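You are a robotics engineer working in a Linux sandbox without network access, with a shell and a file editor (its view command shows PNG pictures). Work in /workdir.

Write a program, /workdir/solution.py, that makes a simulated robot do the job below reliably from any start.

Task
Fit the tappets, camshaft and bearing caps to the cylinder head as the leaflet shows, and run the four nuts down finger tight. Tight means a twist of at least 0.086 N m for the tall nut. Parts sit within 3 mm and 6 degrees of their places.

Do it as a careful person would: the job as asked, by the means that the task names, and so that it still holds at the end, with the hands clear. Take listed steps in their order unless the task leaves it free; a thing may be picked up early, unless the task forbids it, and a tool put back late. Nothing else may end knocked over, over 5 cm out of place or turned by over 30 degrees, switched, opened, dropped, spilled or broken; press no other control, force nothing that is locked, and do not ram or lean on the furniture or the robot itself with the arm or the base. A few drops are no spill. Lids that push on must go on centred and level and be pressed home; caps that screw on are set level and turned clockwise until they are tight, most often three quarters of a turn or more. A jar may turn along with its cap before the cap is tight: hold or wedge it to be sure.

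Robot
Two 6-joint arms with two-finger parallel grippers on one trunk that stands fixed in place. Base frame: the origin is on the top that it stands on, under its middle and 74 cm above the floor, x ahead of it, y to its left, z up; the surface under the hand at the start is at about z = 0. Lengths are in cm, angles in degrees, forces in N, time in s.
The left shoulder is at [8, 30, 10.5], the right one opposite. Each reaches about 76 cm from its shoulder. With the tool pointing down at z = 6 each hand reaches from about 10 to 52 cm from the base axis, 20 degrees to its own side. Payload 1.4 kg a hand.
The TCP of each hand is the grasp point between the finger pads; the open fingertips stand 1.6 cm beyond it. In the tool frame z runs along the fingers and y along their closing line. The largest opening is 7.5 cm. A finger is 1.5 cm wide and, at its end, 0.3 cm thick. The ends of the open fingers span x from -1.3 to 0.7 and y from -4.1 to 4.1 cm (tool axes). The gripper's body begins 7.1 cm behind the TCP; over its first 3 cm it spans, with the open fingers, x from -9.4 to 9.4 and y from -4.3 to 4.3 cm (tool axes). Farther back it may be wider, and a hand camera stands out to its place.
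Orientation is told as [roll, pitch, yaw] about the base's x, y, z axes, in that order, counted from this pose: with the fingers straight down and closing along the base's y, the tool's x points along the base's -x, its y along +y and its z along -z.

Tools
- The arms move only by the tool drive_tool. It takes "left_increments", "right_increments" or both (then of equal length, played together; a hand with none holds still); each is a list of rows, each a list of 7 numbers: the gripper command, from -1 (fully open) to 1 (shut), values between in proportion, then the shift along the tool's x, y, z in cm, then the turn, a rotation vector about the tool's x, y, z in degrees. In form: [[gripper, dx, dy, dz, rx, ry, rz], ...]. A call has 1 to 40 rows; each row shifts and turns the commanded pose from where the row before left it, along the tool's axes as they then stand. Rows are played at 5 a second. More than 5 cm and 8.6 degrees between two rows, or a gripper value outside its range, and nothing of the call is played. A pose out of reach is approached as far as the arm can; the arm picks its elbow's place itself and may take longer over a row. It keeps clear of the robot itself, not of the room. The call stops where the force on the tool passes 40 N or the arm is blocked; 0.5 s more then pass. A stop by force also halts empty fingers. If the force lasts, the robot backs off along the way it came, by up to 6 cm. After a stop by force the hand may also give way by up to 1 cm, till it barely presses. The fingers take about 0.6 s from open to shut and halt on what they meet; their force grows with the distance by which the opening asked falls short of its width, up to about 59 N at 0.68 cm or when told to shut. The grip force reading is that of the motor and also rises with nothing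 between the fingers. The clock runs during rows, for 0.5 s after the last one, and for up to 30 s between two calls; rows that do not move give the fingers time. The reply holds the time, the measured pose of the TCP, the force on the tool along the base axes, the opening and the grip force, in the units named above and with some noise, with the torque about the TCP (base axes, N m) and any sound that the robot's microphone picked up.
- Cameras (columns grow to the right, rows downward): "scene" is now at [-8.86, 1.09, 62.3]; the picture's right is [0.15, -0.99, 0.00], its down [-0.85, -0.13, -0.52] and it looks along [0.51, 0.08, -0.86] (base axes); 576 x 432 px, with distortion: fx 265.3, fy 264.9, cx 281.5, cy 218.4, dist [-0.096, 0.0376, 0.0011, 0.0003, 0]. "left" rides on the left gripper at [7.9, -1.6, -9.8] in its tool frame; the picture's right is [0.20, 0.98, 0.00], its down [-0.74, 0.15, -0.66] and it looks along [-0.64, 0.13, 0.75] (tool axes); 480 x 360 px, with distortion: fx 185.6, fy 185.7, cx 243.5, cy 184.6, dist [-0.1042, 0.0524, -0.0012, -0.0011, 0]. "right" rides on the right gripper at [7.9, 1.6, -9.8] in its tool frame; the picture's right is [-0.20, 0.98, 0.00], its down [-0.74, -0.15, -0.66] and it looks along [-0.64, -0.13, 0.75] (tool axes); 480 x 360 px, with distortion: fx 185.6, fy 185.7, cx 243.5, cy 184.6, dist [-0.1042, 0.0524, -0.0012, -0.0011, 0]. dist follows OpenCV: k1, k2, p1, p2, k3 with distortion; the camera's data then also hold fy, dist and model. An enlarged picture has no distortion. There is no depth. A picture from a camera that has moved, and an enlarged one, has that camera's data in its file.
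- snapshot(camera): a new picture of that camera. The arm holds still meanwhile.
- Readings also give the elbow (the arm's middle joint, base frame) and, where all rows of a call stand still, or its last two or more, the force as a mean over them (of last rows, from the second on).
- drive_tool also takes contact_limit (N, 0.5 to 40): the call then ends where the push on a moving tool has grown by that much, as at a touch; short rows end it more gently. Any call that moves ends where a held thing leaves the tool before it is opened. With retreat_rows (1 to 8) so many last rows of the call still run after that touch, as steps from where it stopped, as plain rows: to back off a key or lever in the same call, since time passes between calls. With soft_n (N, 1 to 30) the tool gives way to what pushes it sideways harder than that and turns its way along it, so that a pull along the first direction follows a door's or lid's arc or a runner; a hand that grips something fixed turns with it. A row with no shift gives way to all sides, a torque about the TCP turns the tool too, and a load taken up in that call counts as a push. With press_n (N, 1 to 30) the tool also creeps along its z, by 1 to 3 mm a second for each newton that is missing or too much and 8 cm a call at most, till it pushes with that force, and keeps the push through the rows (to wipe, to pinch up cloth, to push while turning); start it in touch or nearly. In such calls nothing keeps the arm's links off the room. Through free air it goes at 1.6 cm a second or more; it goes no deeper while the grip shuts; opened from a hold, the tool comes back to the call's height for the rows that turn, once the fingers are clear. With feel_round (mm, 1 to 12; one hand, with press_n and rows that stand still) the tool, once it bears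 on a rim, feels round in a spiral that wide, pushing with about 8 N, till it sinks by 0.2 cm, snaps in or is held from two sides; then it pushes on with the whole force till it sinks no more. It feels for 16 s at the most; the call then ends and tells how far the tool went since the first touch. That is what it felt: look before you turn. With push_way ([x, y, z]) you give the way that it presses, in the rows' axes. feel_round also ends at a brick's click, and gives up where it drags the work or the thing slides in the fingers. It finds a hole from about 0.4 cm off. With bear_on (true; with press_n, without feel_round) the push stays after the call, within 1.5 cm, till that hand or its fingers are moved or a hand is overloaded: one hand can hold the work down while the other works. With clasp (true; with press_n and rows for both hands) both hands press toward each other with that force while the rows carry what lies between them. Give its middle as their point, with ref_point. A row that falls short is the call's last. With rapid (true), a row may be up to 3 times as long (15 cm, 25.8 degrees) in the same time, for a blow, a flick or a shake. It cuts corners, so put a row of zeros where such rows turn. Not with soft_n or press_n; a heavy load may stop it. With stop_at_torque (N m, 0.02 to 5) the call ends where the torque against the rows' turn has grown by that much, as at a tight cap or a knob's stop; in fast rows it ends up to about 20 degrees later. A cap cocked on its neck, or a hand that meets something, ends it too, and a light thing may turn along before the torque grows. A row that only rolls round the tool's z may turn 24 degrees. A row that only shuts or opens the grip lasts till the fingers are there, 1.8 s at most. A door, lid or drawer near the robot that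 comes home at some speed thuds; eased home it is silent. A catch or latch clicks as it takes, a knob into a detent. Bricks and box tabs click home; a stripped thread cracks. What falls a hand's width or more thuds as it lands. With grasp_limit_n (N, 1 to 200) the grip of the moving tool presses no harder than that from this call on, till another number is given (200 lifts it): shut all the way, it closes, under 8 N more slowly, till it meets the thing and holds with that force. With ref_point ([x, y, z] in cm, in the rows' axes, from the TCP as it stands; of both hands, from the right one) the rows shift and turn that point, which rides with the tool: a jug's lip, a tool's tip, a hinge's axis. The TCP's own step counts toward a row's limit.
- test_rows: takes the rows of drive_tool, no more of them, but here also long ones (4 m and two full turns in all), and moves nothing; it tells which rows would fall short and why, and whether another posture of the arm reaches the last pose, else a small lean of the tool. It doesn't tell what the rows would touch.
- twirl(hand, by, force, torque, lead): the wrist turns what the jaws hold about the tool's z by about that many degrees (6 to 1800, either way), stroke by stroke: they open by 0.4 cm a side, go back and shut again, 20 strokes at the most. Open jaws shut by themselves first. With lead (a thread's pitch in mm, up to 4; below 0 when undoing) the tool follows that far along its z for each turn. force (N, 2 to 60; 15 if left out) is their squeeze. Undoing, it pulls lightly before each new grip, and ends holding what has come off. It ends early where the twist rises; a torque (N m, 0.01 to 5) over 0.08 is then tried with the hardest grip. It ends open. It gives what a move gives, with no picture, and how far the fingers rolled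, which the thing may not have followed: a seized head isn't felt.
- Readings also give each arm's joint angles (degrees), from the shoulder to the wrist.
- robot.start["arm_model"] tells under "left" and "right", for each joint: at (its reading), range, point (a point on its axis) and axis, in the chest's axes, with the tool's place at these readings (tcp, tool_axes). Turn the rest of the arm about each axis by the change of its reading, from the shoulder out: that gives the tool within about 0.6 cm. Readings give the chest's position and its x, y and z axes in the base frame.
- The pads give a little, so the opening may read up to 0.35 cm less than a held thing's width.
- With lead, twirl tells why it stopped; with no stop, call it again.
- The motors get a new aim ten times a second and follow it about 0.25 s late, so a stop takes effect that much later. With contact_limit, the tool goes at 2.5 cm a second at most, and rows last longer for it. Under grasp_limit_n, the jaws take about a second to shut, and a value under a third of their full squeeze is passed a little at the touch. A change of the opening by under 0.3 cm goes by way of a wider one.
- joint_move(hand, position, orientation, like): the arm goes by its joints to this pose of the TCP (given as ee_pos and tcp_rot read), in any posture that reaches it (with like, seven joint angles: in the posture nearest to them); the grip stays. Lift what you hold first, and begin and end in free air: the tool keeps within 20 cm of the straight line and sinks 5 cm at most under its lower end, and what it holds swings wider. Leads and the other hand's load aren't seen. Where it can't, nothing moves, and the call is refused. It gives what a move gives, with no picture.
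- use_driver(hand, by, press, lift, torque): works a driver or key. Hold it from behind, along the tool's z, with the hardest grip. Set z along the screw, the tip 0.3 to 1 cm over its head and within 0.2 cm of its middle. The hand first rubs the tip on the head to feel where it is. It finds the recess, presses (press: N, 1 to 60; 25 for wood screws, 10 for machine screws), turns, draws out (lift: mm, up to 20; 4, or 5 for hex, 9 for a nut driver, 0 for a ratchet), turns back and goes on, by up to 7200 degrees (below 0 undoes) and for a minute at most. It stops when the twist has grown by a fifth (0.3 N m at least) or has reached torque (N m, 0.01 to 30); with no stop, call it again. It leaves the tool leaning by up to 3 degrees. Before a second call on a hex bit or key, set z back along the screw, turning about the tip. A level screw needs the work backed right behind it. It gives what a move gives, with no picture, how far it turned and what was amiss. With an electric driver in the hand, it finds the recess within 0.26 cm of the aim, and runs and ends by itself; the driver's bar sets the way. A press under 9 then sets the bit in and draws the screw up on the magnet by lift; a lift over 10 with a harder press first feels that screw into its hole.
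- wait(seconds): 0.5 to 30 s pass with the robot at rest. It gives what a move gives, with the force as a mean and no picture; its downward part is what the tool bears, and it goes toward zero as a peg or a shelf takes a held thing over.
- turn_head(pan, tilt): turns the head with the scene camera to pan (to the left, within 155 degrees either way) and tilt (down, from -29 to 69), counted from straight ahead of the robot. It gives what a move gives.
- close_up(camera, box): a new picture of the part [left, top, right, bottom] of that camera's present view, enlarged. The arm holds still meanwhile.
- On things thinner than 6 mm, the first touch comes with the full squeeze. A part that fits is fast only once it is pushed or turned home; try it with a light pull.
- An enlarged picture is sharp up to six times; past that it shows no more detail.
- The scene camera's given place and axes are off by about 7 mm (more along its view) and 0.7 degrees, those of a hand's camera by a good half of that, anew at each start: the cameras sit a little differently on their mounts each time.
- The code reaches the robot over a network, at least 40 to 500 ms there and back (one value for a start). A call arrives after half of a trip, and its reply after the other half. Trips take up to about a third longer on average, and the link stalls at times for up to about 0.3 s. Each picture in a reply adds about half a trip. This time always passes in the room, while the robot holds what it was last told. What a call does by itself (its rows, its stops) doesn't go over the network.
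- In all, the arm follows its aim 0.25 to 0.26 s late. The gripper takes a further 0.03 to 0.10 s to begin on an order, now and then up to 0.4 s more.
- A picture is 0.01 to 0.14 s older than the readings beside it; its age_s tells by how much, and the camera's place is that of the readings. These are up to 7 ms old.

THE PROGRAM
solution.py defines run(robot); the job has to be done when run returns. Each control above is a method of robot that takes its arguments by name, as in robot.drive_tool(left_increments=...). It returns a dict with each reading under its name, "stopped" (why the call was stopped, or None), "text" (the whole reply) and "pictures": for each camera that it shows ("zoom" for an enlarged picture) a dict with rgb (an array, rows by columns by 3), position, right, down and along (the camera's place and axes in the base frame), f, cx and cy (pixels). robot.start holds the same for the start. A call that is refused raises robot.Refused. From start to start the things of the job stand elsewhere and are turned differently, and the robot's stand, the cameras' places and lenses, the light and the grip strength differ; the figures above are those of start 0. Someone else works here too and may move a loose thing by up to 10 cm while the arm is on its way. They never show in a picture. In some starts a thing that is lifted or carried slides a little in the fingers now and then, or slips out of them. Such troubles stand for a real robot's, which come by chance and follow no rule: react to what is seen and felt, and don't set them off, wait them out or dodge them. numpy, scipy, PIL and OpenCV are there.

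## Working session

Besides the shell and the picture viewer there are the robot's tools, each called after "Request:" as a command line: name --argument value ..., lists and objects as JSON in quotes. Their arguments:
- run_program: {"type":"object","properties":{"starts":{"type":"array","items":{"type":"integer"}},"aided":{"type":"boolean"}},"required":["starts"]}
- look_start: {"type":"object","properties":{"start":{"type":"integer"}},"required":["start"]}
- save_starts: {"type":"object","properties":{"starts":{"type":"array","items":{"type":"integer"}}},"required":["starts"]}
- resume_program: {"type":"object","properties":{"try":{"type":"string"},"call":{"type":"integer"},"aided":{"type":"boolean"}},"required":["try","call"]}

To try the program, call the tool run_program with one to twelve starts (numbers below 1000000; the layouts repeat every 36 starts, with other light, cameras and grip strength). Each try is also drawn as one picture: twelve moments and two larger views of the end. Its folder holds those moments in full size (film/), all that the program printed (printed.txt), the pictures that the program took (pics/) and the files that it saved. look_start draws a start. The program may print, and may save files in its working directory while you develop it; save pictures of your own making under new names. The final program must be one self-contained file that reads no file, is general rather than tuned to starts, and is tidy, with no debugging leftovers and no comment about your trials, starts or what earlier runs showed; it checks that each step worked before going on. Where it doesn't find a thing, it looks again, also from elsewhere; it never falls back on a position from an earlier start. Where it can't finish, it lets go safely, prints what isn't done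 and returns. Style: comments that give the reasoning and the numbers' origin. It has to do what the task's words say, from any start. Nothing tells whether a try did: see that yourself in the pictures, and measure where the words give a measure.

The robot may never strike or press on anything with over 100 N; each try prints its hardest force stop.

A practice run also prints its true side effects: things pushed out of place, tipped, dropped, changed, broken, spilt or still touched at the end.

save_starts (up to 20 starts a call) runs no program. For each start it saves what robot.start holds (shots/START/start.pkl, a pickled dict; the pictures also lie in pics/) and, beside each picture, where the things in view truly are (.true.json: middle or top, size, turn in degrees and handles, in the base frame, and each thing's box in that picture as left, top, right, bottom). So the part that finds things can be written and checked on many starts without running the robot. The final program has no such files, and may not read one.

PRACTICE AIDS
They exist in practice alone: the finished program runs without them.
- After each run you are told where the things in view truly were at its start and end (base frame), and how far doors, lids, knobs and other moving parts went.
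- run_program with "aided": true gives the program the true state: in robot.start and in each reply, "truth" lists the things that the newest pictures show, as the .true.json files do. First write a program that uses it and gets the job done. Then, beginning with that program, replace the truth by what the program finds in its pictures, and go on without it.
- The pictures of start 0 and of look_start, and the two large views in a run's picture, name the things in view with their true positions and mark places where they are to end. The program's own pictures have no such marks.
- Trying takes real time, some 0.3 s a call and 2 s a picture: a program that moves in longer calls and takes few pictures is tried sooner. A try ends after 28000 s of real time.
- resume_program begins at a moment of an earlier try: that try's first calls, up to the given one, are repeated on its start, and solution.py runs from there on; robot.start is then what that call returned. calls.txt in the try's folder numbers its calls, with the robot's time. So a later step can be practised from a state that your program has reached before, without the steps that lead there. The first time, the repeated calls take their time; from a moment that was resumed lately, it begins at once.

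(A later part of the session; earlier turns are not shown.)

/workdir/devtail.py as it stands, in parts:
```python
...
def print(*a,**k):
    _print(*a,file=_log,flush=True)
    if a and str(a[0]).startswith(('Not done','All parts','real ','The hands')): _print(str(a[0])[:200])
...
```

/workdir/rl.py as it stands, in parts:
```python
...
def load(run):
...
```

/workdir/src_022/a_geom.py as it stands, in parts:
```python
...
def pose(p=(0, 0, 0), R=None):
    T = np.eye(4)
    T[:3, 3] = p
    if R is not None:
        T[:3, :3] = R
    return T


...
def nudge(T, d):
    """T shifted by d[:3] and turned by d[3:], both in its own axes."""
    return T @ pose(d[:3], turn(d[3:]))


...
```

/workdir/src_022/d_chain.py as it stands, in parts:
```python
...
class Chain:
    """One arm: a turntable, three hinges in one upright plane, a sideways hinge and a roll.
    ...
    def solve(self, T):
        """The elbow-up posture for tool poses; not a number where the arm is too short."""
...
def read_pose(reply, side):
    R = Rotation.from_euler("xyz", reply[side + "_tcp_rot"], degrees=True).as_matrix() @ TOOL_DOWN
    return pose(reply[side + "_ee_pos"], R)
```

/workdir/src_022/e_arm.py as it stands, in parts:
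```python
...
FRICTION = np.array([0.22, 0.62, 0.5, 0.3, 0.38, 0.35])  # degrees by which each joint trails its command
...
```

View /workdir/runs/022_start17/film.png

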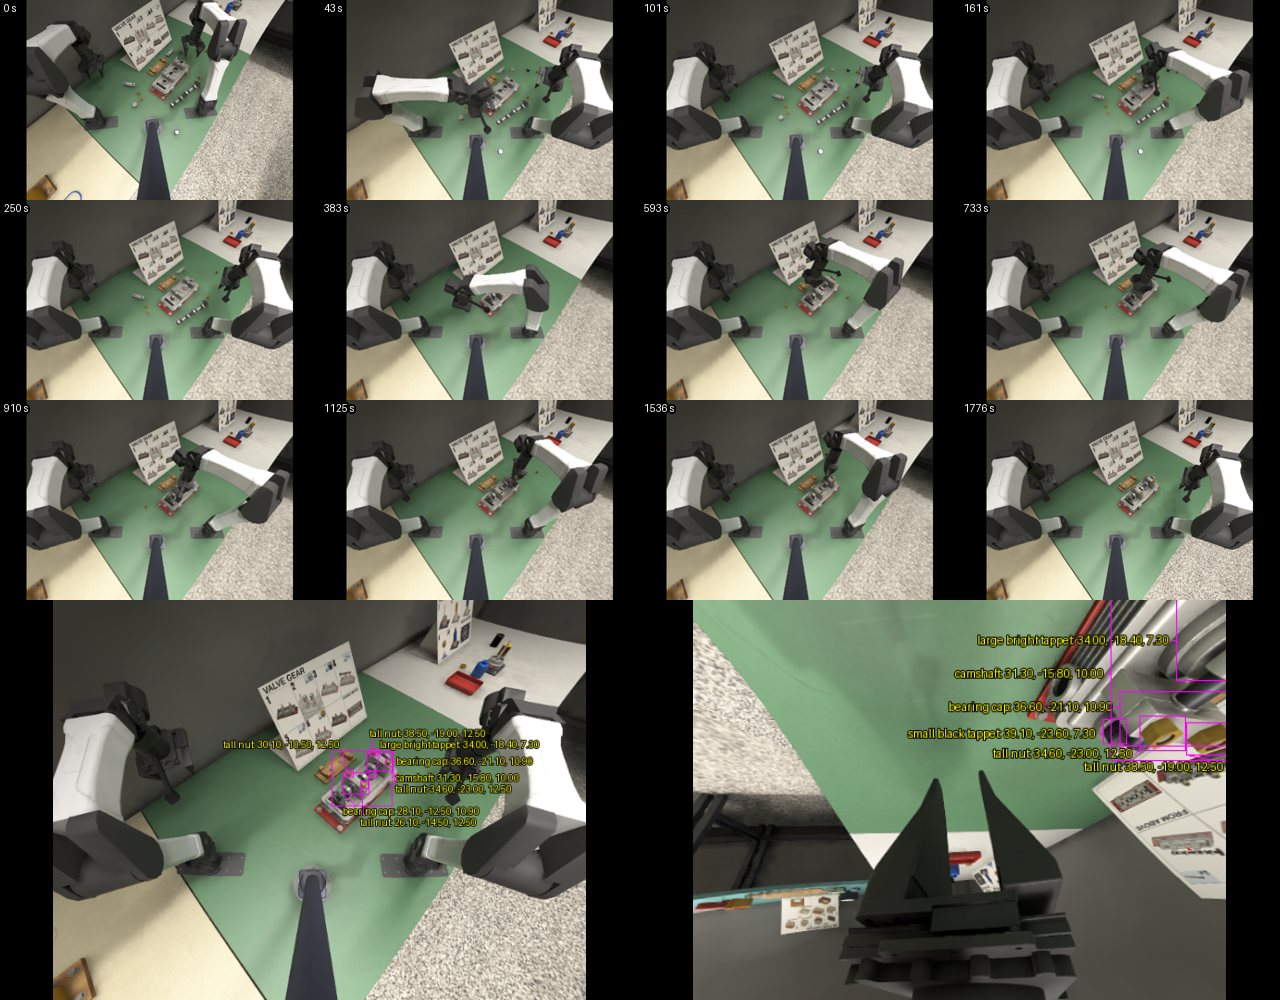

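```bash
cd /workdir && awk '$1>=405 && $1<=440' runs/022_start1/dev.txt | cut -c1-190; echo; grep -n -B14 -A12 "Setback" runs/022_start7/dev.txt | cut -c1-200; echo; grep -n -B8 -A12 "Setback" runs/022_start11/dev.txt | cut -c1-200
```

```text
   407 grip err [-0.00 -0.02 -0.09] [-0.37 -0.10  0.02] F [-2.00 -1.00  0.00] op 1.65 10.8
   411 grip err [ 0.00 -0.02 -0.10] [-0.38 -0.16  0.21] F [-1.00  1.00 -1.00] op 1.65 12.8
   415 grip err [ 0.02 -0.02 -0.05] [-0.24 -0.10  0.27] F [-1.00  0.00  0.00] op 1.65 10.7
   419 grip err [ 0.01  0.03 -0.04] [-0.29 -0.10  0.18] F [-0.00 -0.00  0.00] op 1.65 13.8
     423 right sees Head  0.91 72 [-0.02  0.01 -0.06] [ 0.08  0.19  0.08]
     424 right sees nut  0.91 76 [ 0.00 -0.01  0.01] [ 0.25  0.01  0.99]
424 t731    nut [ 0.01  0.00 -0.78] 60.52 0.25 [('tall nu', [28.2, -5.7, 12.5], 151.0, 0)]
   425 grip err [-0.02  0.03 -0.07] [ 0.22 -0.14  0.70] F [-2.00 -1.00 -0.00] op 1.65 12.8
   426 !! ['stopped in row 16 (right hand): the held thing left the tool; the commanded pose is now the measured one']
   426 snug  F [-0.00 -0.00 -1.00] op 0.0 32.7
     429 right sees Head  0.91 122 [ 0.02 -0.00  0.05] [ 0.04 -0.04  0.00]
     430 right sees nut  0.95 77 [-0.00  0.02  0.02] [  0.17   0.24 -14.60]
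430 t744    nut [-0.00  0.01 -0.77] 45.92 0.30 [('tall nu', [28.2, -5.7, 12.5], 136.0, 0)]
430 t744 stroke 9.25 right 30 [ 48.91   6.95  92.41  63.92  92.85   1.72] 
     434 right sees Head  0.88 210 [-0.01  0.07 -0.03] [ 0.15 -0.06  0.08]
     435 right sees nut  0.86 76 [ 0.02 -0.02  0.02] [ 0.19  0.16 -0.01]
435 t750    nut [ 0.01 -0.01 -0.73] 45.91 0.25 [('tall nu', [28.2, -5.7, 12.5], 136.0, 0)]

136-   248 hover err [-0.04 -0.04 -0.10] [ 0.01 -0.03 -0.07] F [ 5.00 -4.00  1.00] op 2.12 56.2
137-   250 peck err [-0.05 -0.09 -0.75] [ 0.38 -0.16 -0.17] F [ 0.00 -1.00  0.00] op 2.12 56.0
138-   253 seat err [-0.11 -0.04  0.21] [ 0.89 -0.52 -0.33] F [ 3.00 -4.00  6.00] op 2.12 56.1
139-     256 left sees Head  0.89 180 [-0.17 -0.04 -0.09] [ 0.17  0.38 -0.30]
140-     257 left sees cap  0.83 110 [-0.08  0.04  0.07] [ 0.23  0.19  0.35]
141-257 t324    seat off [-0.02  0.05  0.01] [ 0.23  0.19  0.35] [('bearing', [31.0, 1.3, 10.9], 90.0, 0)]
142-260 t329 move cap left 7.22 [54.11 28.34 -0.08] the cap at -6.0 cm lean 22.00 [-11.00  55.00  53.00  74.00  69.00  82.00] [-67.00  35.00  66.00  70.00  71.00 112.00] 
143-     264 left sees cap  0.89 186 [ 0.15  0.17 -0.31] [-0.13 -0.20 -0.23]
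144-     266 left sees cap  0.80 186 [ 0.08 -0.01  0.08] [ 0.40 -0.18  0.23]
145-   267 down err [-0.11 -0.06  0.07] [-0.24 -0.12 -0.07] F [ 4.00 -2.00  3.00] op 3.82 0.2
146-   268 shut err [-0.20 -0.03 -0.06] [ 0.12 -0.04  0.03] F [-3.00 -0.00  1.00] op 2.16 55.5
147-   269 lifted  F [-4.00  0.00 -3.00] op 2.16 55.8
148-     270 left sees cap held 0.88 88 [ 0.07  0.08 -0.24] [ 1.01 -0.67  0.33]
149-     273 left sees cap held 0.85 93 [-0.13 -0.01 -0.13] [ 0.42  4.78 -0.39]
150:Setback: the cap has shifted too far in the fingers.
151-273 t347 TROUBLE at ['step', 'fit_next', 'bring', 'insert'] [('left', array([ 32.75, -10.79,  16.44])), ('right', array([ 26.00, -36.31,  15.87]))] 
152-     280 left sees cap held 0.85 93 [ 0.02  0.00 -0.01] [ 0.16 -0.43 -0.10]
153-   284 set down err [ 0.18 -0.02  0.05] [-0.37 -0.71 -0.10] F [-1.00 -1.00  4.00] op 2.16 55.8
154-     288 left sees cap  0.89 186 [ 0.10  0.14  0.11] [ 0.37 -0.39  0.19]
155-291 t376 move cap right 4.98 [ 14.42   4.33   0.11] the cap at -6.0 cm lean 0.00 [ 83.00  23.00 100.00  52.00  91.00 -60.00] [ 38.00  10.00  94.00  71.00  91.00  38.00] 
156-     295 right sees cap  0.81 186 [ 0.08  0.26 -0.03] [-0.32  0.37  0.36]
157-     297 right sees cap  0.81 186 [-0.10 -0.10 -0.02] [-0.47  0.38 -0.05]
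158-   298 down err [-0.14 -0.09 -0.10] [-0.43  0.24  0.11] F [ 0.00  1.00  2.00] op 3.74 0.0
159-   299 shut err [-0.16 -0.09 -0.10] [-0.54  0.11 -0.10] F [ 0.00 -0.00  1.00] op 2.12 55.8
160-   300 lifted  F [ 0.00 -0.00 -4.00] op 2.12 56.2
161-     301 right sees cap held 0.94 85 [ 0.06 -0.04  0.01] [-0.57 -0.17 -0.89]
162-     304 right sees cap held 0.93 85 [-0.01 -0.00  0.00] [-0.16 -0.02  0.05]

364-   1012 proved 0.15  F [-1.00 -3.00 -0.00] op 1.83 17.2
365-     1015 right sees Head  0.82 93 [ 0.00 -0.03 -0.04] [ 0.06 -0.18  0.05]
366-     1016 right sees nut  0.92 74 [ 0.03 -0.02 -0.02] [ 0.24  0.55 -1.21]
367-1016 t1283    nut [ 0.01  0.00 -0.77] 42.56 0.60 [('tall nu', [28.8, -5.7, 12.5], 13.0, 0)]
368-1016 t1283    turned 1.20 
369-1033 t1287 move nut left 5.13 [  3.78  17.38   0.02] the nut at 2.8, 6.0 cm lean 8.00 [-96.00 -30.00 149.00  56.00  83.00 -72.00] [-48.00  13.00  83.00  72.00  93.00  16.00] 
370-     1037 left sees nut  0.94 94 [-0.16 -0.46  0.30] [-0.50  0.06 -1.28]
371-     1039 left sees nut  0.95 94 [-0.02 -0.05 -0.01] [-0.25 -0.03 -0.14]
372:Setback: the hand met something at the nut.
373-1040 t1297 TROUBLE at ['step', 'fit_next', 'bring', 'pick'] [('left', array([  2.88,  16.28,   3.26])), ('right', array([ 25.97, -37.03,  16.38]))] 
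374-1048 t1307 move nut left 5.18 [  3.44  16.96   0.31] the nut at 2.8, 6.0 cm lean 15.00 [-107.00  -30.00  148.00   57.00   76.00  -81.00] [-47.00   6.00  92.00  64.00  94.00  17.00] 
375-     1052 left sees nut  0.95 94 [-0.02 -0.01  0.02] [-0.08  0.12  0.39]
376-     1054 left sees nut  0.97 94 [ 0.01  0.01 -0.01] [-0.01  0.07  0.03]
377:Setback: the hand met something at the nut.
378-1055 t1315 TROUBLE at ['step', 'fit_next', 'bring', 'pick'] [('left', array([  2.81,  16.33,   3.31])), ('right', array([ 25.97, -37.03,  16.38]))] 
379-1060 t1322 move nut left 5.01 [  3.43  16.96   0.33] the nut at 2.8, 6.0 cm lean 15.00 [-107.00  -31.00  148.00   57.00   76.00  -81.00] [-47.00   6.00  92.00  64.00  94.00  17.00] 
380-     1064 left sees nut  0.96 94 [ 0.01 -0.01  0.03] [-0.02 -0.02 -0.18]
381-     1066 left sees nut  0.98 94 [-0.06 -0.03 -0.01] [ 0.04  0.06  0.11]
382:Setback: the hand met something at the nut.
383-1067 t1330 TROUBLE at ['step', 'fit_next', 'bring', 'pick'] [('left', array([  2.84,  16.25,   3.37])), ('right', array([ 25.97, -37.03,  16.38]))] 
384-1093 t1338 move nut left 5.79 [  3.38  16.94   0.35] the nut at 2.8, 6.0 cm lean 22.00 [-117.00  -29.00  148.00   60.00   69.00  -91.00] [-51.00   3.00  95.00  64.00  74.00 -45.00] 
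385-     1097 left sees nut  0.96 94 [-0.01 -0.01  0.03] [-0.02  0.02 -0.20]
386-     1099 left sees nut  0.97 94 [ 0.01  0.00 -0.02] [-0.02  0.04  0.16]
387:Setback: the hand met something at the nut.
388-1100 t1348 TROUBLE at ['step', 'fit_next', 'bring', 'pick'] [('left', array([  2.38,  16.19,   2.58])), ('right', array([ 25.97, -37.03,  16.38]))] 
389-1107 t1356 move nut left 6.40 [  3.37  16.94   0.36] the nut at 2.8, 6.0 cm lean 22.00 [-147.00  -13.00  147.00   56.00   73.00   57.00] [-28.00   8.00  97.00  73.00 113.00 -83.00] 
390-     1111 left sees nut  0.96 94 [-0.12 -0.54  0.15] [-0.27  0.27  0.95]
391-     1113 left sees nut  0.95 94 [ 0.02  0.01 -0.05] [ 0.05  0.22 -0.14]
392-   1114 down err [-0.30 -0.24  0.10] [-0.76 -0.17 -0.28] F [-1.00 -0.00  3.00] op 3.31 0.2
393-   1115 shut err [-0.15 -0.15 -0.02] [-0.51 -0.02  0.31] F [-3.00  1.00  3.00] op 1.6 59.8
394-   1116 lifted  F [-0.00  1.00 -4.00] op 1.6 60.1
395-     1117 left sees nut held 0.97 65 [-0.08 -0.05  0.01] [-0.35  0.00 -0.30]
396-     1123 left sees nut held 0.87 65 [ 0.00  0.00 -0.01] [ 0.03  0.01  0.02]
397-     1124 left sees Head  0.84 98 [-0.09  0.08 -0.02] [ 0.03 -0.21  0.01]
398-     1126 left sees Head  0.76 98 [-0.00  0.07  0.00] [ 0.07 -0.27  0.06]
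399-   1130 hover err [-0.08 -0.05 -0.04] [-0.16  0.02  0.27] F [ 3.00 -1.00  1.00] op 1.6 60.1
```

```bash
cd /workdir && cat > t45.py <<'EOF'
from rl import *
calls,fits=load(sys.argv[1]); side=sys.argv[2]
for n in range(int(sys.argv[3]),int(sys.argv[4])+1):
    name,kw,r=calls[n]
    rows=kw.get(side+'_increments') or []
    if name in('drive_tool',): print(n,len(rows),np.array(rows)[:,1:].sum(0) if len(rows) else '',r.get(side+'_ee_pos'),r.get(side+'_contact_force'),r.get(side+'_moment'),r.get(side+'_joint angles'),r.get(side+'_opening'),[l[:170] for l in r['text'].split('\n') if 'row' in l or 'reach' in l or 'sound' in l])
    else: print(n,name,r['text'][:140] if name=='test_rows' else '')
EOF
python3 t45.py 022:11 left 1031 1056; python3 rl.py raw 022:11 1037 1039 1054 1099 1111 1113; ls runs/022_start11/film
```

```text
1031 test_rows right hand would fall short: row 32, 33, 34, 35, 36, 37, 38, 40 (row 32: the arm would meet the other arm; short by 1.2 cm and 2.0 degrees; 
1032 test_rows right hand would fall short: row 37, 38, 40 (row 37: the arm would meet the robot's body; short by 0.7 cm and 0.0 degrees; no clear posture 
1033 test_rows every row is in reach
1034 2 [0. 0. 0. 0. 0. 0.] [25.47, 37.26, 16.74] [-0.6, -0.3, 0.6] [0.03, -0.02, 0.0] [-20.9, -26.9, 0.0, 116.1, 65.4, 89.6, 0.5] 3.31 []
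1035 test_rows every row is in reach
1036 14 [ 29.94 -21.72   4.7   13.19  20.87  41.7 ] [1.69, 15.78, 6.44] [2.0, -1.2, 2.6] [-0.04, 0.04, -0.01] [98.0, -31.0, 0.0, 139.9, 65.5, 96.6, 74.0] 3.31 []
1037 close_up 
1038 2 [ 0.33 -0.39  2.43  0.05  0.44  1.36] [1.48, 15.53, 4.21] [1.0, -1.3, 2.0] [0.03, 0.02, 0.02] [98.7, -28.8, 0.0, 144.0, 59.6, 96.5, 73.8] 3.31 []
1039 close_up 
1040 2 [ 0.17 -0.14  1.22  1.46 -0.32 -0.04] [1.4, 15.26, 3.68] [-1.5, -1.9, 12.9] [0.41, -0.24, 0.06] [98.6, -29.6, 0.0, 145.7, 57.0, 96.5, 73.5] 3.31 []
1041 4 [-0.66 -1.53 -5.35  1.65 -0.38 -1.27] [1.09, 14.96, 7.73] [1.9, -0.9, -2.4] [-0.03, 0.02, -0.06] [99.6, -30.6, 0.0, 136.9, 66.6, 96.5, 75.0] 3.31 []
1042 9 [ 0.33 -0.01 -0.05 -0.35  0.23 -0.54] [0.65, 14.64, 7.71] [-1.0, 2.2, -0.1] [0.01, 0.01, 0.0] [100.9, -29.5, 0.0, 136.5, 66.2, 96.6, 77.0] 3.31 []
1043 9 [-0.25  0.63 -0.37  0.29 -0.21  0.53] [1.08, 14.92, 7.83] [-0.4, -1.4, 0.1] [0.09, 0.04, -0.01] [99.7, -30.7, 0.0, 136.8, 66.7, 96.6, 75.3] 3.31 []
1044 test_rows every row is in reach
1045 15 [-29.87  25.59  -4.82 -16.4  -21.47 -39.87] [26.13, 37.28, 16.55] [0.7, -2.2, 0.0] [0.02, 0.07, 0.06] [-20.1, -24.7, 0.0, 115.2, 65.2, 89.6, -0.2] 3.31 []
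1046 test_rows right hand would fall short: row 36, 37, 38, 39, 40 (row 36: the arm would meet the robot's body; short by 2.0 cm and 1.0 degrees; no clear 
1047 test_rows right hand would fall short: row 36, 37, 38 (row 36: the arm would meet the other arm; short by 1.8 cm and 3.0 degrees; no clear posture rea
1048 test_rows every row is in reach
1049 2 [0. 0. 0. 0. 0. 0.] [26.13, 37.3, 16.57] [-0.1, -2.0, -1.2] [0.02, 0.06, 0.05] [-20.2, -24.7, 0.0, 115.2, 65.2, 89.7, -0.2] 3.31 []
1050 test_rows every row is in reach
1051 15 [ 30.94 -22.66   2.64  15.7   13.25  42.27] [1.45, 16.08, 6.76] [1.5, -2.5, 2.3] [-0.06, 0.08, -0.07] [107.0, -33.2, 0.0, 139.9, 67.2, 103.7, 80.9] 3.31 []
1052 close_up 
1053 2 [ 0.57 -0.03  2.67 -0.78  0.41 -0.93] [1.31, 15.58, 4.28] [-2.5, 0.1, 2.5] [0.05, 0.0, 0.0] [106.8, -31.2, 0.0, 144.7, 60.3, 103.7, 81.3] 3.31 []
1054 close_up 
1055 2 [0.39 0.14 1.45 0.02 0.18 0.76] [1.24, 15.37, 3.72] [-2.0, 0.0, 12.2] [0.39, -0.11, 0.07] [106.5, -30.7, 0.0, 145.9, 58.2, 103.3, 80.9] 3.31 []
1056 4 [-1.45 -1.59 -5.5   3.19 -0.31 -0.75] [1.25, 15.32, 7.91] [1.2, 0.1, -4.0] [-0.06, 0.05, -0.04] [106.6, -32.3, 0.0, 137.1, 68.1, 103.4, 80.8] 3.31 []
00_0s.png
01_40s.png
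02_81s.png
03_162s.png
04_254s.png
05_391s.png
06_537s.png
07_669s.png
08_834s.png
09_1145s.png
10_1410s.png
11_1652s.png
```

View /workdir/v/a.png

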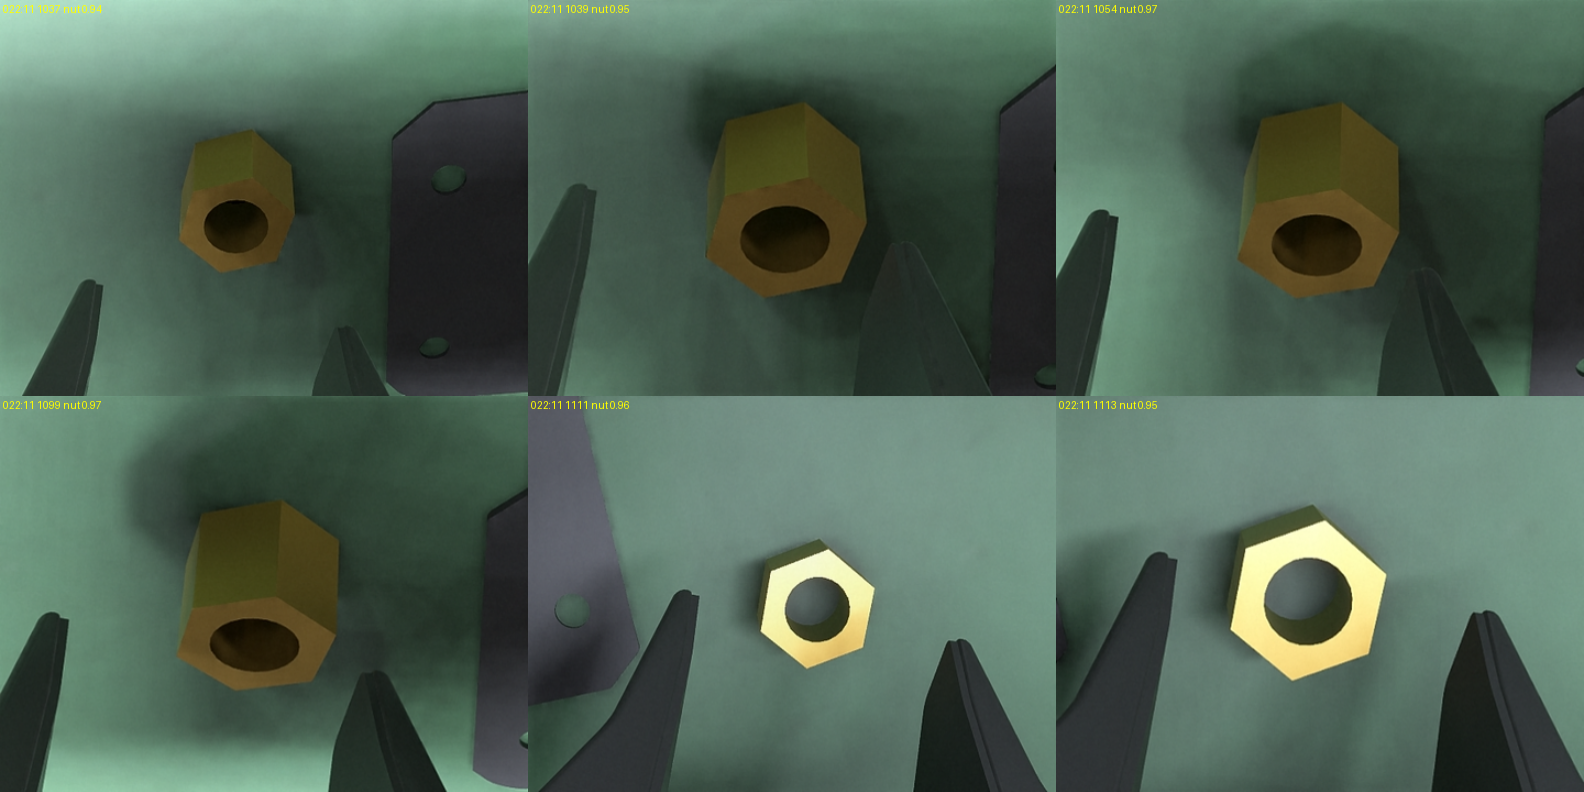

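```bash
cd /workdir && cat > t46.py <<'EOF'
from rl import *
def commands(run,side):
    calls,fits=load(run); ch=Chain(calls[0][2],side); T=read_pose(calls[0][2],side); out=[]
    for n,(name,kw,r) in enumerate(calls):
        if name=='drive_tool' and side+'_increments' in kw:
            for row in kw[side+'_increments']: T=nudge(T,np.r_[row[1:4],np.radians(row[4:])])
            if r['stopped'] or 'out of reach' in r['text']: T=read_pose(r,side)
            out.append((n,ch.solve(T),ch.solve(read_pose(r,side)),r))
    return ch,out
if __name__=='__main__':
    ch,out=commands(sys.argv[1],sys.argv[2]); print(ch.limits.T)
    for n,c,m,r in out:
        if int(sys.argv[3])<=n<=int(sys.argv[4]): print(n,m.round(1),(c-m).round(2),r[sys.argv[2]+'_contact_force'])
EOF
python3 t46.py 022:11 left 900 1116 | tail -42; grep -h "down err" runs/022*/dev.txt | sed 's/[][]/ /g' | awk '{printf "%.2f\n", sqrt($4*$4+$5*$5)}' | sort -n | awk '{a[NR]=$1} END{print NR,a[int(NR/2)],a[int(NR*0.9)],a[NR-3],a[NR-2],a[NR-1],a[NR]}'
```

```text
[[-173.  -88.    2.  -88.    2. -118.]
 [ 148.  118.  175.   88.  178.  118.]]
1034 [ 20.8 -26.9 116.2  65.4  90.3  -0.6] [-0.49  1.29 -0.7  -0.7   0.09  0.19] [-0.6, -0.3, 0.6]
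1036 [-98.  -31.  140.   65.4  83.5 -74. ] [ 1.23 -1.44  1.02  1.23 -0.48  1.84] [2.0, -1.2, 2.6]
1038 [-98.7 -28.8 144.   59.6  83.5 -73.8] [ 1.73 -0.95  1.35  0.13 -0.07  2.84] [1.0, -1.3, 2.0]
1040 [-98.8 -29.6 145.7  57.   83.5 -73.7] [ 1.72 -0.52  2.77 -1.54  0.04  2.75] [-1.5, -1.9, 12.9]
1041 [-99.7 -30.6 137.   66.5  83.5 -75.1] [ 1.1  -1.   -0.26  0.75  0.04  1.59] [1.9, -0.9, -2.4]
1042 [-101.   -29.5  136.5   66.2   83.4  -77.1] [ 1.46 -1.17  0.52  0.27  0.11  2.1 ] [-1.0, 2.2, -0.1]
1043 [-99.7 -30.8 136.8  66.6  83.5 -75.3] [ 1.49 -0.9   0.6  -0.03  0.08  2.24] [-0.4, -1.4, 0.1]
1045 [ 20.2 -24.7 115.2  65.2  90.4   0.2] [-0.22  1.58 -1.35 -1.18  0.33  0.23] [0.7, -2.2, 0.0]
1049 [ 20.1 -24.8 115.3  65.1  90.2   0.1] [-0.17  1.65 -1.36 -1.14  0.49  0.36] [-0.1, -2.0, -1.2]
1051 [-107.2  -33.2  139.9   67.2   76.2  -81.1] [ 1.31 -1.09  0.88  0.71 -0.37  2.09] [1.5, -2.5, 2.3]
1053 [-107.   -31.2  144.7   60.3   76.3  -81.6] [ 1.98 -1.    1.38  0.86 -0.12  2.21] [-2.5, 0.1, 2.5]
1055 [-106.6  -30.7  145.9   58.2   76.7  -81. ] [ 1.75 -0.55  3.37 -1.11 -0.35  2.56] [-2.0, 0.0, 12.2]
1056 [-106.7  -32.4  137.1   68.2   76.6  -80.9] [ 1.33 -1.4   0.28  0.18  0.05  2.01] [1.2, 0.1, -4.0]
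1057 [-106.8  -32.3  136.9   68.2   76.5  -81.2] [ 1.36 -1.32  0.74 -0.01  0.2   2.26] [0.8, 0.6, -0.5]
1059 [ 20.5 -24.4 115.4  64.5  90.5   0.6] [-0.64  1.29 -1.49 -0.54  0.19 -0.14] [-3.3, -3.7, -2.8]
1061 [ 20.5 -24.3 115.4  64.5  90.5   0.6] [-0.67  1.28 -1.48 -0.54  0.18 -0.16] [-1.4, -1.7, -1.9]
1063 [-105.9  -32.6  139.5   67.4   76.6  -80.3] [ 0.35 -1.8   1.38  0.58 -0.53  1.23] [2.1, -4.6, 3.5]
1065 [-106.6  -31.3  144.5   60.6   76.4  -81. ] [ 1.   -1.02  1.67  0.62 -0.4   2.09] [2.9, -0.3, 2.8]
1067 [-107.   -30.7  145.7   58.2   76.4  -81.1] [ 1.18 -0.54  3.49 -1.06 -0.09  1.83] [0.4, -2.4, 13.7]
1068 [-106.5  -32.3  137.3   67.7   76.3  -80.7] [ 0.96 -1.49 -0.03  0.67  0.2   1.65] [2.7, 0.2, -4.3]
1069 [-106.7  -32.3  137.3   67.7   76.2  -80.7] [ 1.42 -1.23  0.69 -0.07  0.25  2.08] [0.9, -1.4, 1.6]
1071 [ 20.2 -24.3 114.5  65.3  90.4   0.2] [-0.36  1.27 -0.62 -1.34  0.24  0.28] [-1.9, -3.0, -4.7]
1094 [ 20.2 -24.4 114.5  65.3  90.3   0.1] [-0.32  1.32 -0.6  -1.31  0.36  0.32] [-1.6, -1.2, -2.6]
1096 [-116.8  -31.4  138.8   70.1   69.6  -91.8] [ 0.93 -1.93  1.8   0.3  -0.67  1.91] [1.5, -3.8, 2.1]
1098 [-116.7  -29.7  144.2   62.9   69.5  -91.2] [ 1.12 -1.45  1.71  0.55 -0.6   2.34] [-2.1, -1.7, 3.7]
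1100 [-116.4  -28.8  146.9   58.    69.5  -91.5] [ 1.39 -1.37  2.06  1.47 -0.35  1.79] [-3.5, -1.7, 3.7]
1101 [-116.3  -31.   138.8   67.9   69.3  -91.5] [ 0.83 -1.7   0.01  0.48  0.17  1.8 ] [2.2, -1.1, -2.6]
1102 [-116.1  -31.   139.    67.6   69.4  -91.4] [ 0.84 -1.55  0.65  0.25 -0.04  1.85] [-0.9, -0.7, -0.3]
1104 [ 20.  -24.4 115.   64.9  90.2   0.3] [-0.39  1.38 -1.32 -0.21  0.28  0.22] [-2.1, -3.4, -5.1]
1108 [ 20.1 -24.5 115.   64.9  90.3   0.3] [-0.43  1.4  -1.32 -0.22  0.27  0.18] [-1.9, -2.7, -2.2]
1110 [-146.7  -17.5  139.8   67.    73.    57.4] [-0.76 -1.3   1.68  0.49 -0.42  0.35] [-0.8, -1.5, 1.0]
1112 [-145.4  -14.1  142.7   60.5   73.2   56.9] [-0.11 -1.05  1.98 -0.34  0.21  0.31] [-0.9, 1.4, 2.6]
1114 [-145.5  -12.3  145.    55.3   73.    57.5] [ 0.23 -1.05  2.23  0.37  0.34  1.01] [-1.3, -0.5, 3.3]
1115 [-145.3  -12.3  145.4   55.2   73.1   58. ] [ 0.01 -1.06  1.83  0.47  0.25  0.52] [-2.6, 1.2, 2.6]
1116 [-145.4  -16.6  139.7   64.8   73.    58.1] [-0.37 -1.98  0.46  1.02  0.04  0.33] [-0.3, 0.7, -3.6]
112 0.14 0.26 0.36 0.38 0.38 0.39
```

```bash
cd /workdir && cat > t47.py <<'EOF'
from rl import *
for n in (17,14,1,4,6,7,8,9,11,13):
  calls,fits=load('022:%d'%n)
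  for side in ('left','right'):
    ch=Chain(calls[0][2],side); T=read_pose(calls[0][2],side); A=[];b=[];ks=[]
    for k,(name,kw,r) in enumerate(calls):
        if name=='drive_tool' and side+'_increments' in kw:
            P=T
            for row in kw[side+'_increments']: P=T; T=nudge(T,np.r_[row[1:4],np.radians(row[4:])])
            if r['stopped'] or 'out of reach' in r['text']: break
            if len(kw[side+'_increments'])<6 or r[side+'_finger_force']>5: continue
            c,m,p=ch.solve(T),ch.solve(read_pose(r,side)),ch.solve(P)
            if np.isnan(c+m+p).any(): continue
            e=m-c+FRICTION*np.sign(c-p); w=(np.abs(c-p)>0.5)*1.0
            J=np.array([(ch.solve(nudge(pose((25,0,8)),d)@pose((-25,0,-8))@T)-c) for d in np.diag([.1,.1,.1,*np.radians([.1]*3)])]).T/0.1
            if np.isnan(J).any(): continue
            A.append(J*w[:,None]); b.append(e*w); ks.append(k)
    A=np.concatenate(A); b=np.concatenate(b); x=np.linalg.lstsq(A,b,rcond=None)[0]; h=len(b)//2
    print(n,side,len(ks),ks[-1],'D at head',x,'rms %.2f -> %.2f'%(b[b!=0].std(),(b-A@x)[b!=0].std()),'| halves diff',np.linalg.lstsq(A[:h],b[:h],rcond=None)[0]-np.linalg.lstsq(A[h:],b[h:],rcond=None)[0])
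EOF
python3 t47.py
```

```text
17 left 7 36 D at head [-0.11  0.08 -0.18  0.19  0.01  0.07] rms 0.39 -> 0.16 | halves diff [-0.06  0.11 -0.06  0.07  0.08  0.15]
17 right 42 434 D at head [-0.1  -0.04 -0.11 -0.15  0.24 -0.01] rms 0.23 -> 0.20 | halves diff [-0.11 -0.03  0.02 -0.03  0.06  0.01]
14 left 47 1376 D at head [-0.08  0.07  0.16 -0.22  0.08 -0.1 ] rms 0.39 -> 0.30 | halves diff [-0.08 -0.04 -0.03 -0.02  0.03  0.14]
14 right 39 814 D at head [-0.04 -0.17 -0.14 -0.23  0.12 -0.02] rms 0.36 -> 0.33 | halves diff [-39.    24.55  -0.03  -0.12   0.16  74.34]
1 left 53 790 D at head [-0.03  0.1  -0.29  0.31  0.01  0.04] rms 0.38 -> 0.23 | halves diff [-171.64 -109.1     0.44   -0.12    0.3  -327.76]
1 right 34 422 D at head [-0.   -0.04 -0.09 -0.16  0.04 -0.08] rms 0.23 -> 0.20 | halves diff [  553.99  -351.68    -0.51    -0.53    -0.44 -1056.37]
4 left 37 434 D at head [-0.    0.01 -0.1   0.08  0.05  0.02] rms 0.21 -> 0.20 | halves diff [ 0.07 -0.02  0.13 -0.05 -0.17  0.22]
4 right 51 650 D at head [-0.06  0.01 -0.03 -0.    0.19 -0.1 ] rms 0.21 -> 0.20 | halves diff [ 1902.35 -1206.43    -1.28    -0.84     0.21 -3628.84]
6 left 52 698 D at head [ 0.09  0.    0.    0.02 -0.13  0.18] rms 0.24 -> 0.23 | halves diff [-1949.21 -1250.48    35.15   -31.3    -47.82 -3741.05]
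6 right 34 483 D at head [-0.15 -0.02 -0.04 -0.11  0.07  0.09] rms 0.27 -> 0.22 | halves diff [ 296.48 -188.31   -0.12   -0.2    -0.12 -565.76]
7 left 23 828 D at head [-0.05 -0.09 -0.01 -0.09  0.15  0.09] rms 0.38 -> 0.34 | halves diff [0.1  0.   0.07 0.05 0.07 0.12]
7 right 34 430 D at head [-0.17  0.01 -0.07 -0.04  0.14  0.05] rms 0.28 -> 0.24 | halves diff [  5780.48  -3679.31   -219.93   -265.93    281.65 -11056.81]
8 left 36 405 D at head [-0.07  0.05 -0.11  0.14  0.13 -0.06] rms 0.24 -> 0.22 | halves diff [ 723.11  459.4    -1.03    0.07   -1.1  1381.18]
8 right 50 611 D at head [ 0.   -0.04 -0.02 -0.12  0.22 -0.25] rms 0.29 -> 0.26 | halves diff [ 2261.43 -1434.09    -1.34    -1.06     0.37 -4310.58]
9 left 36 433 D at head [-0.04  0.01 -0.05 -0.03  0.09  0.04] rms 0.28 -> 0.27 | halves diff [19.1  12.16  0.18 -0.19 -0.12 36.76]
9 right 35 729 D at head [-0.13 -0.07 -0.02  0.07  0.42 -0.11] rms 0.37 -> 0.31 | halves diff [ 0.17  0.04 -0.09 -0.34 -0.28  0.05]
11 left 40 586 D at head [ 0.02 -0.05 -0.1   0.03  0.09  0.13] rms 0.31 -> 0.27 | halves diff [ 0.08 -0.04  0.12 -0.23  0.01  0.25]
11 right 41 804 D at head [-0.05  0.01 -0.07 -0.03  0.17 -0.09] rms 0.28 -> 0.26 | halves diff [-0.09 -0.12  0.16  0.06 -0.09  0.1 ]
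13 left 58 514 D at head [-0.   -0.03 -0.07  0.01  0.13  0.  ] rms 0.30 -> 0.29 | halves diff [-2841.29 -1814.02    16.77   -14.38   -11.79 -5438.46]
13 right 53 879 D at head [-0.18  0.11 -0.09 -0.    0.16  0.18] rms 0.30 -> 0.28 | halves diff [ 0.06 -0.15  0.14  0.03 -0.12  0.17]
```

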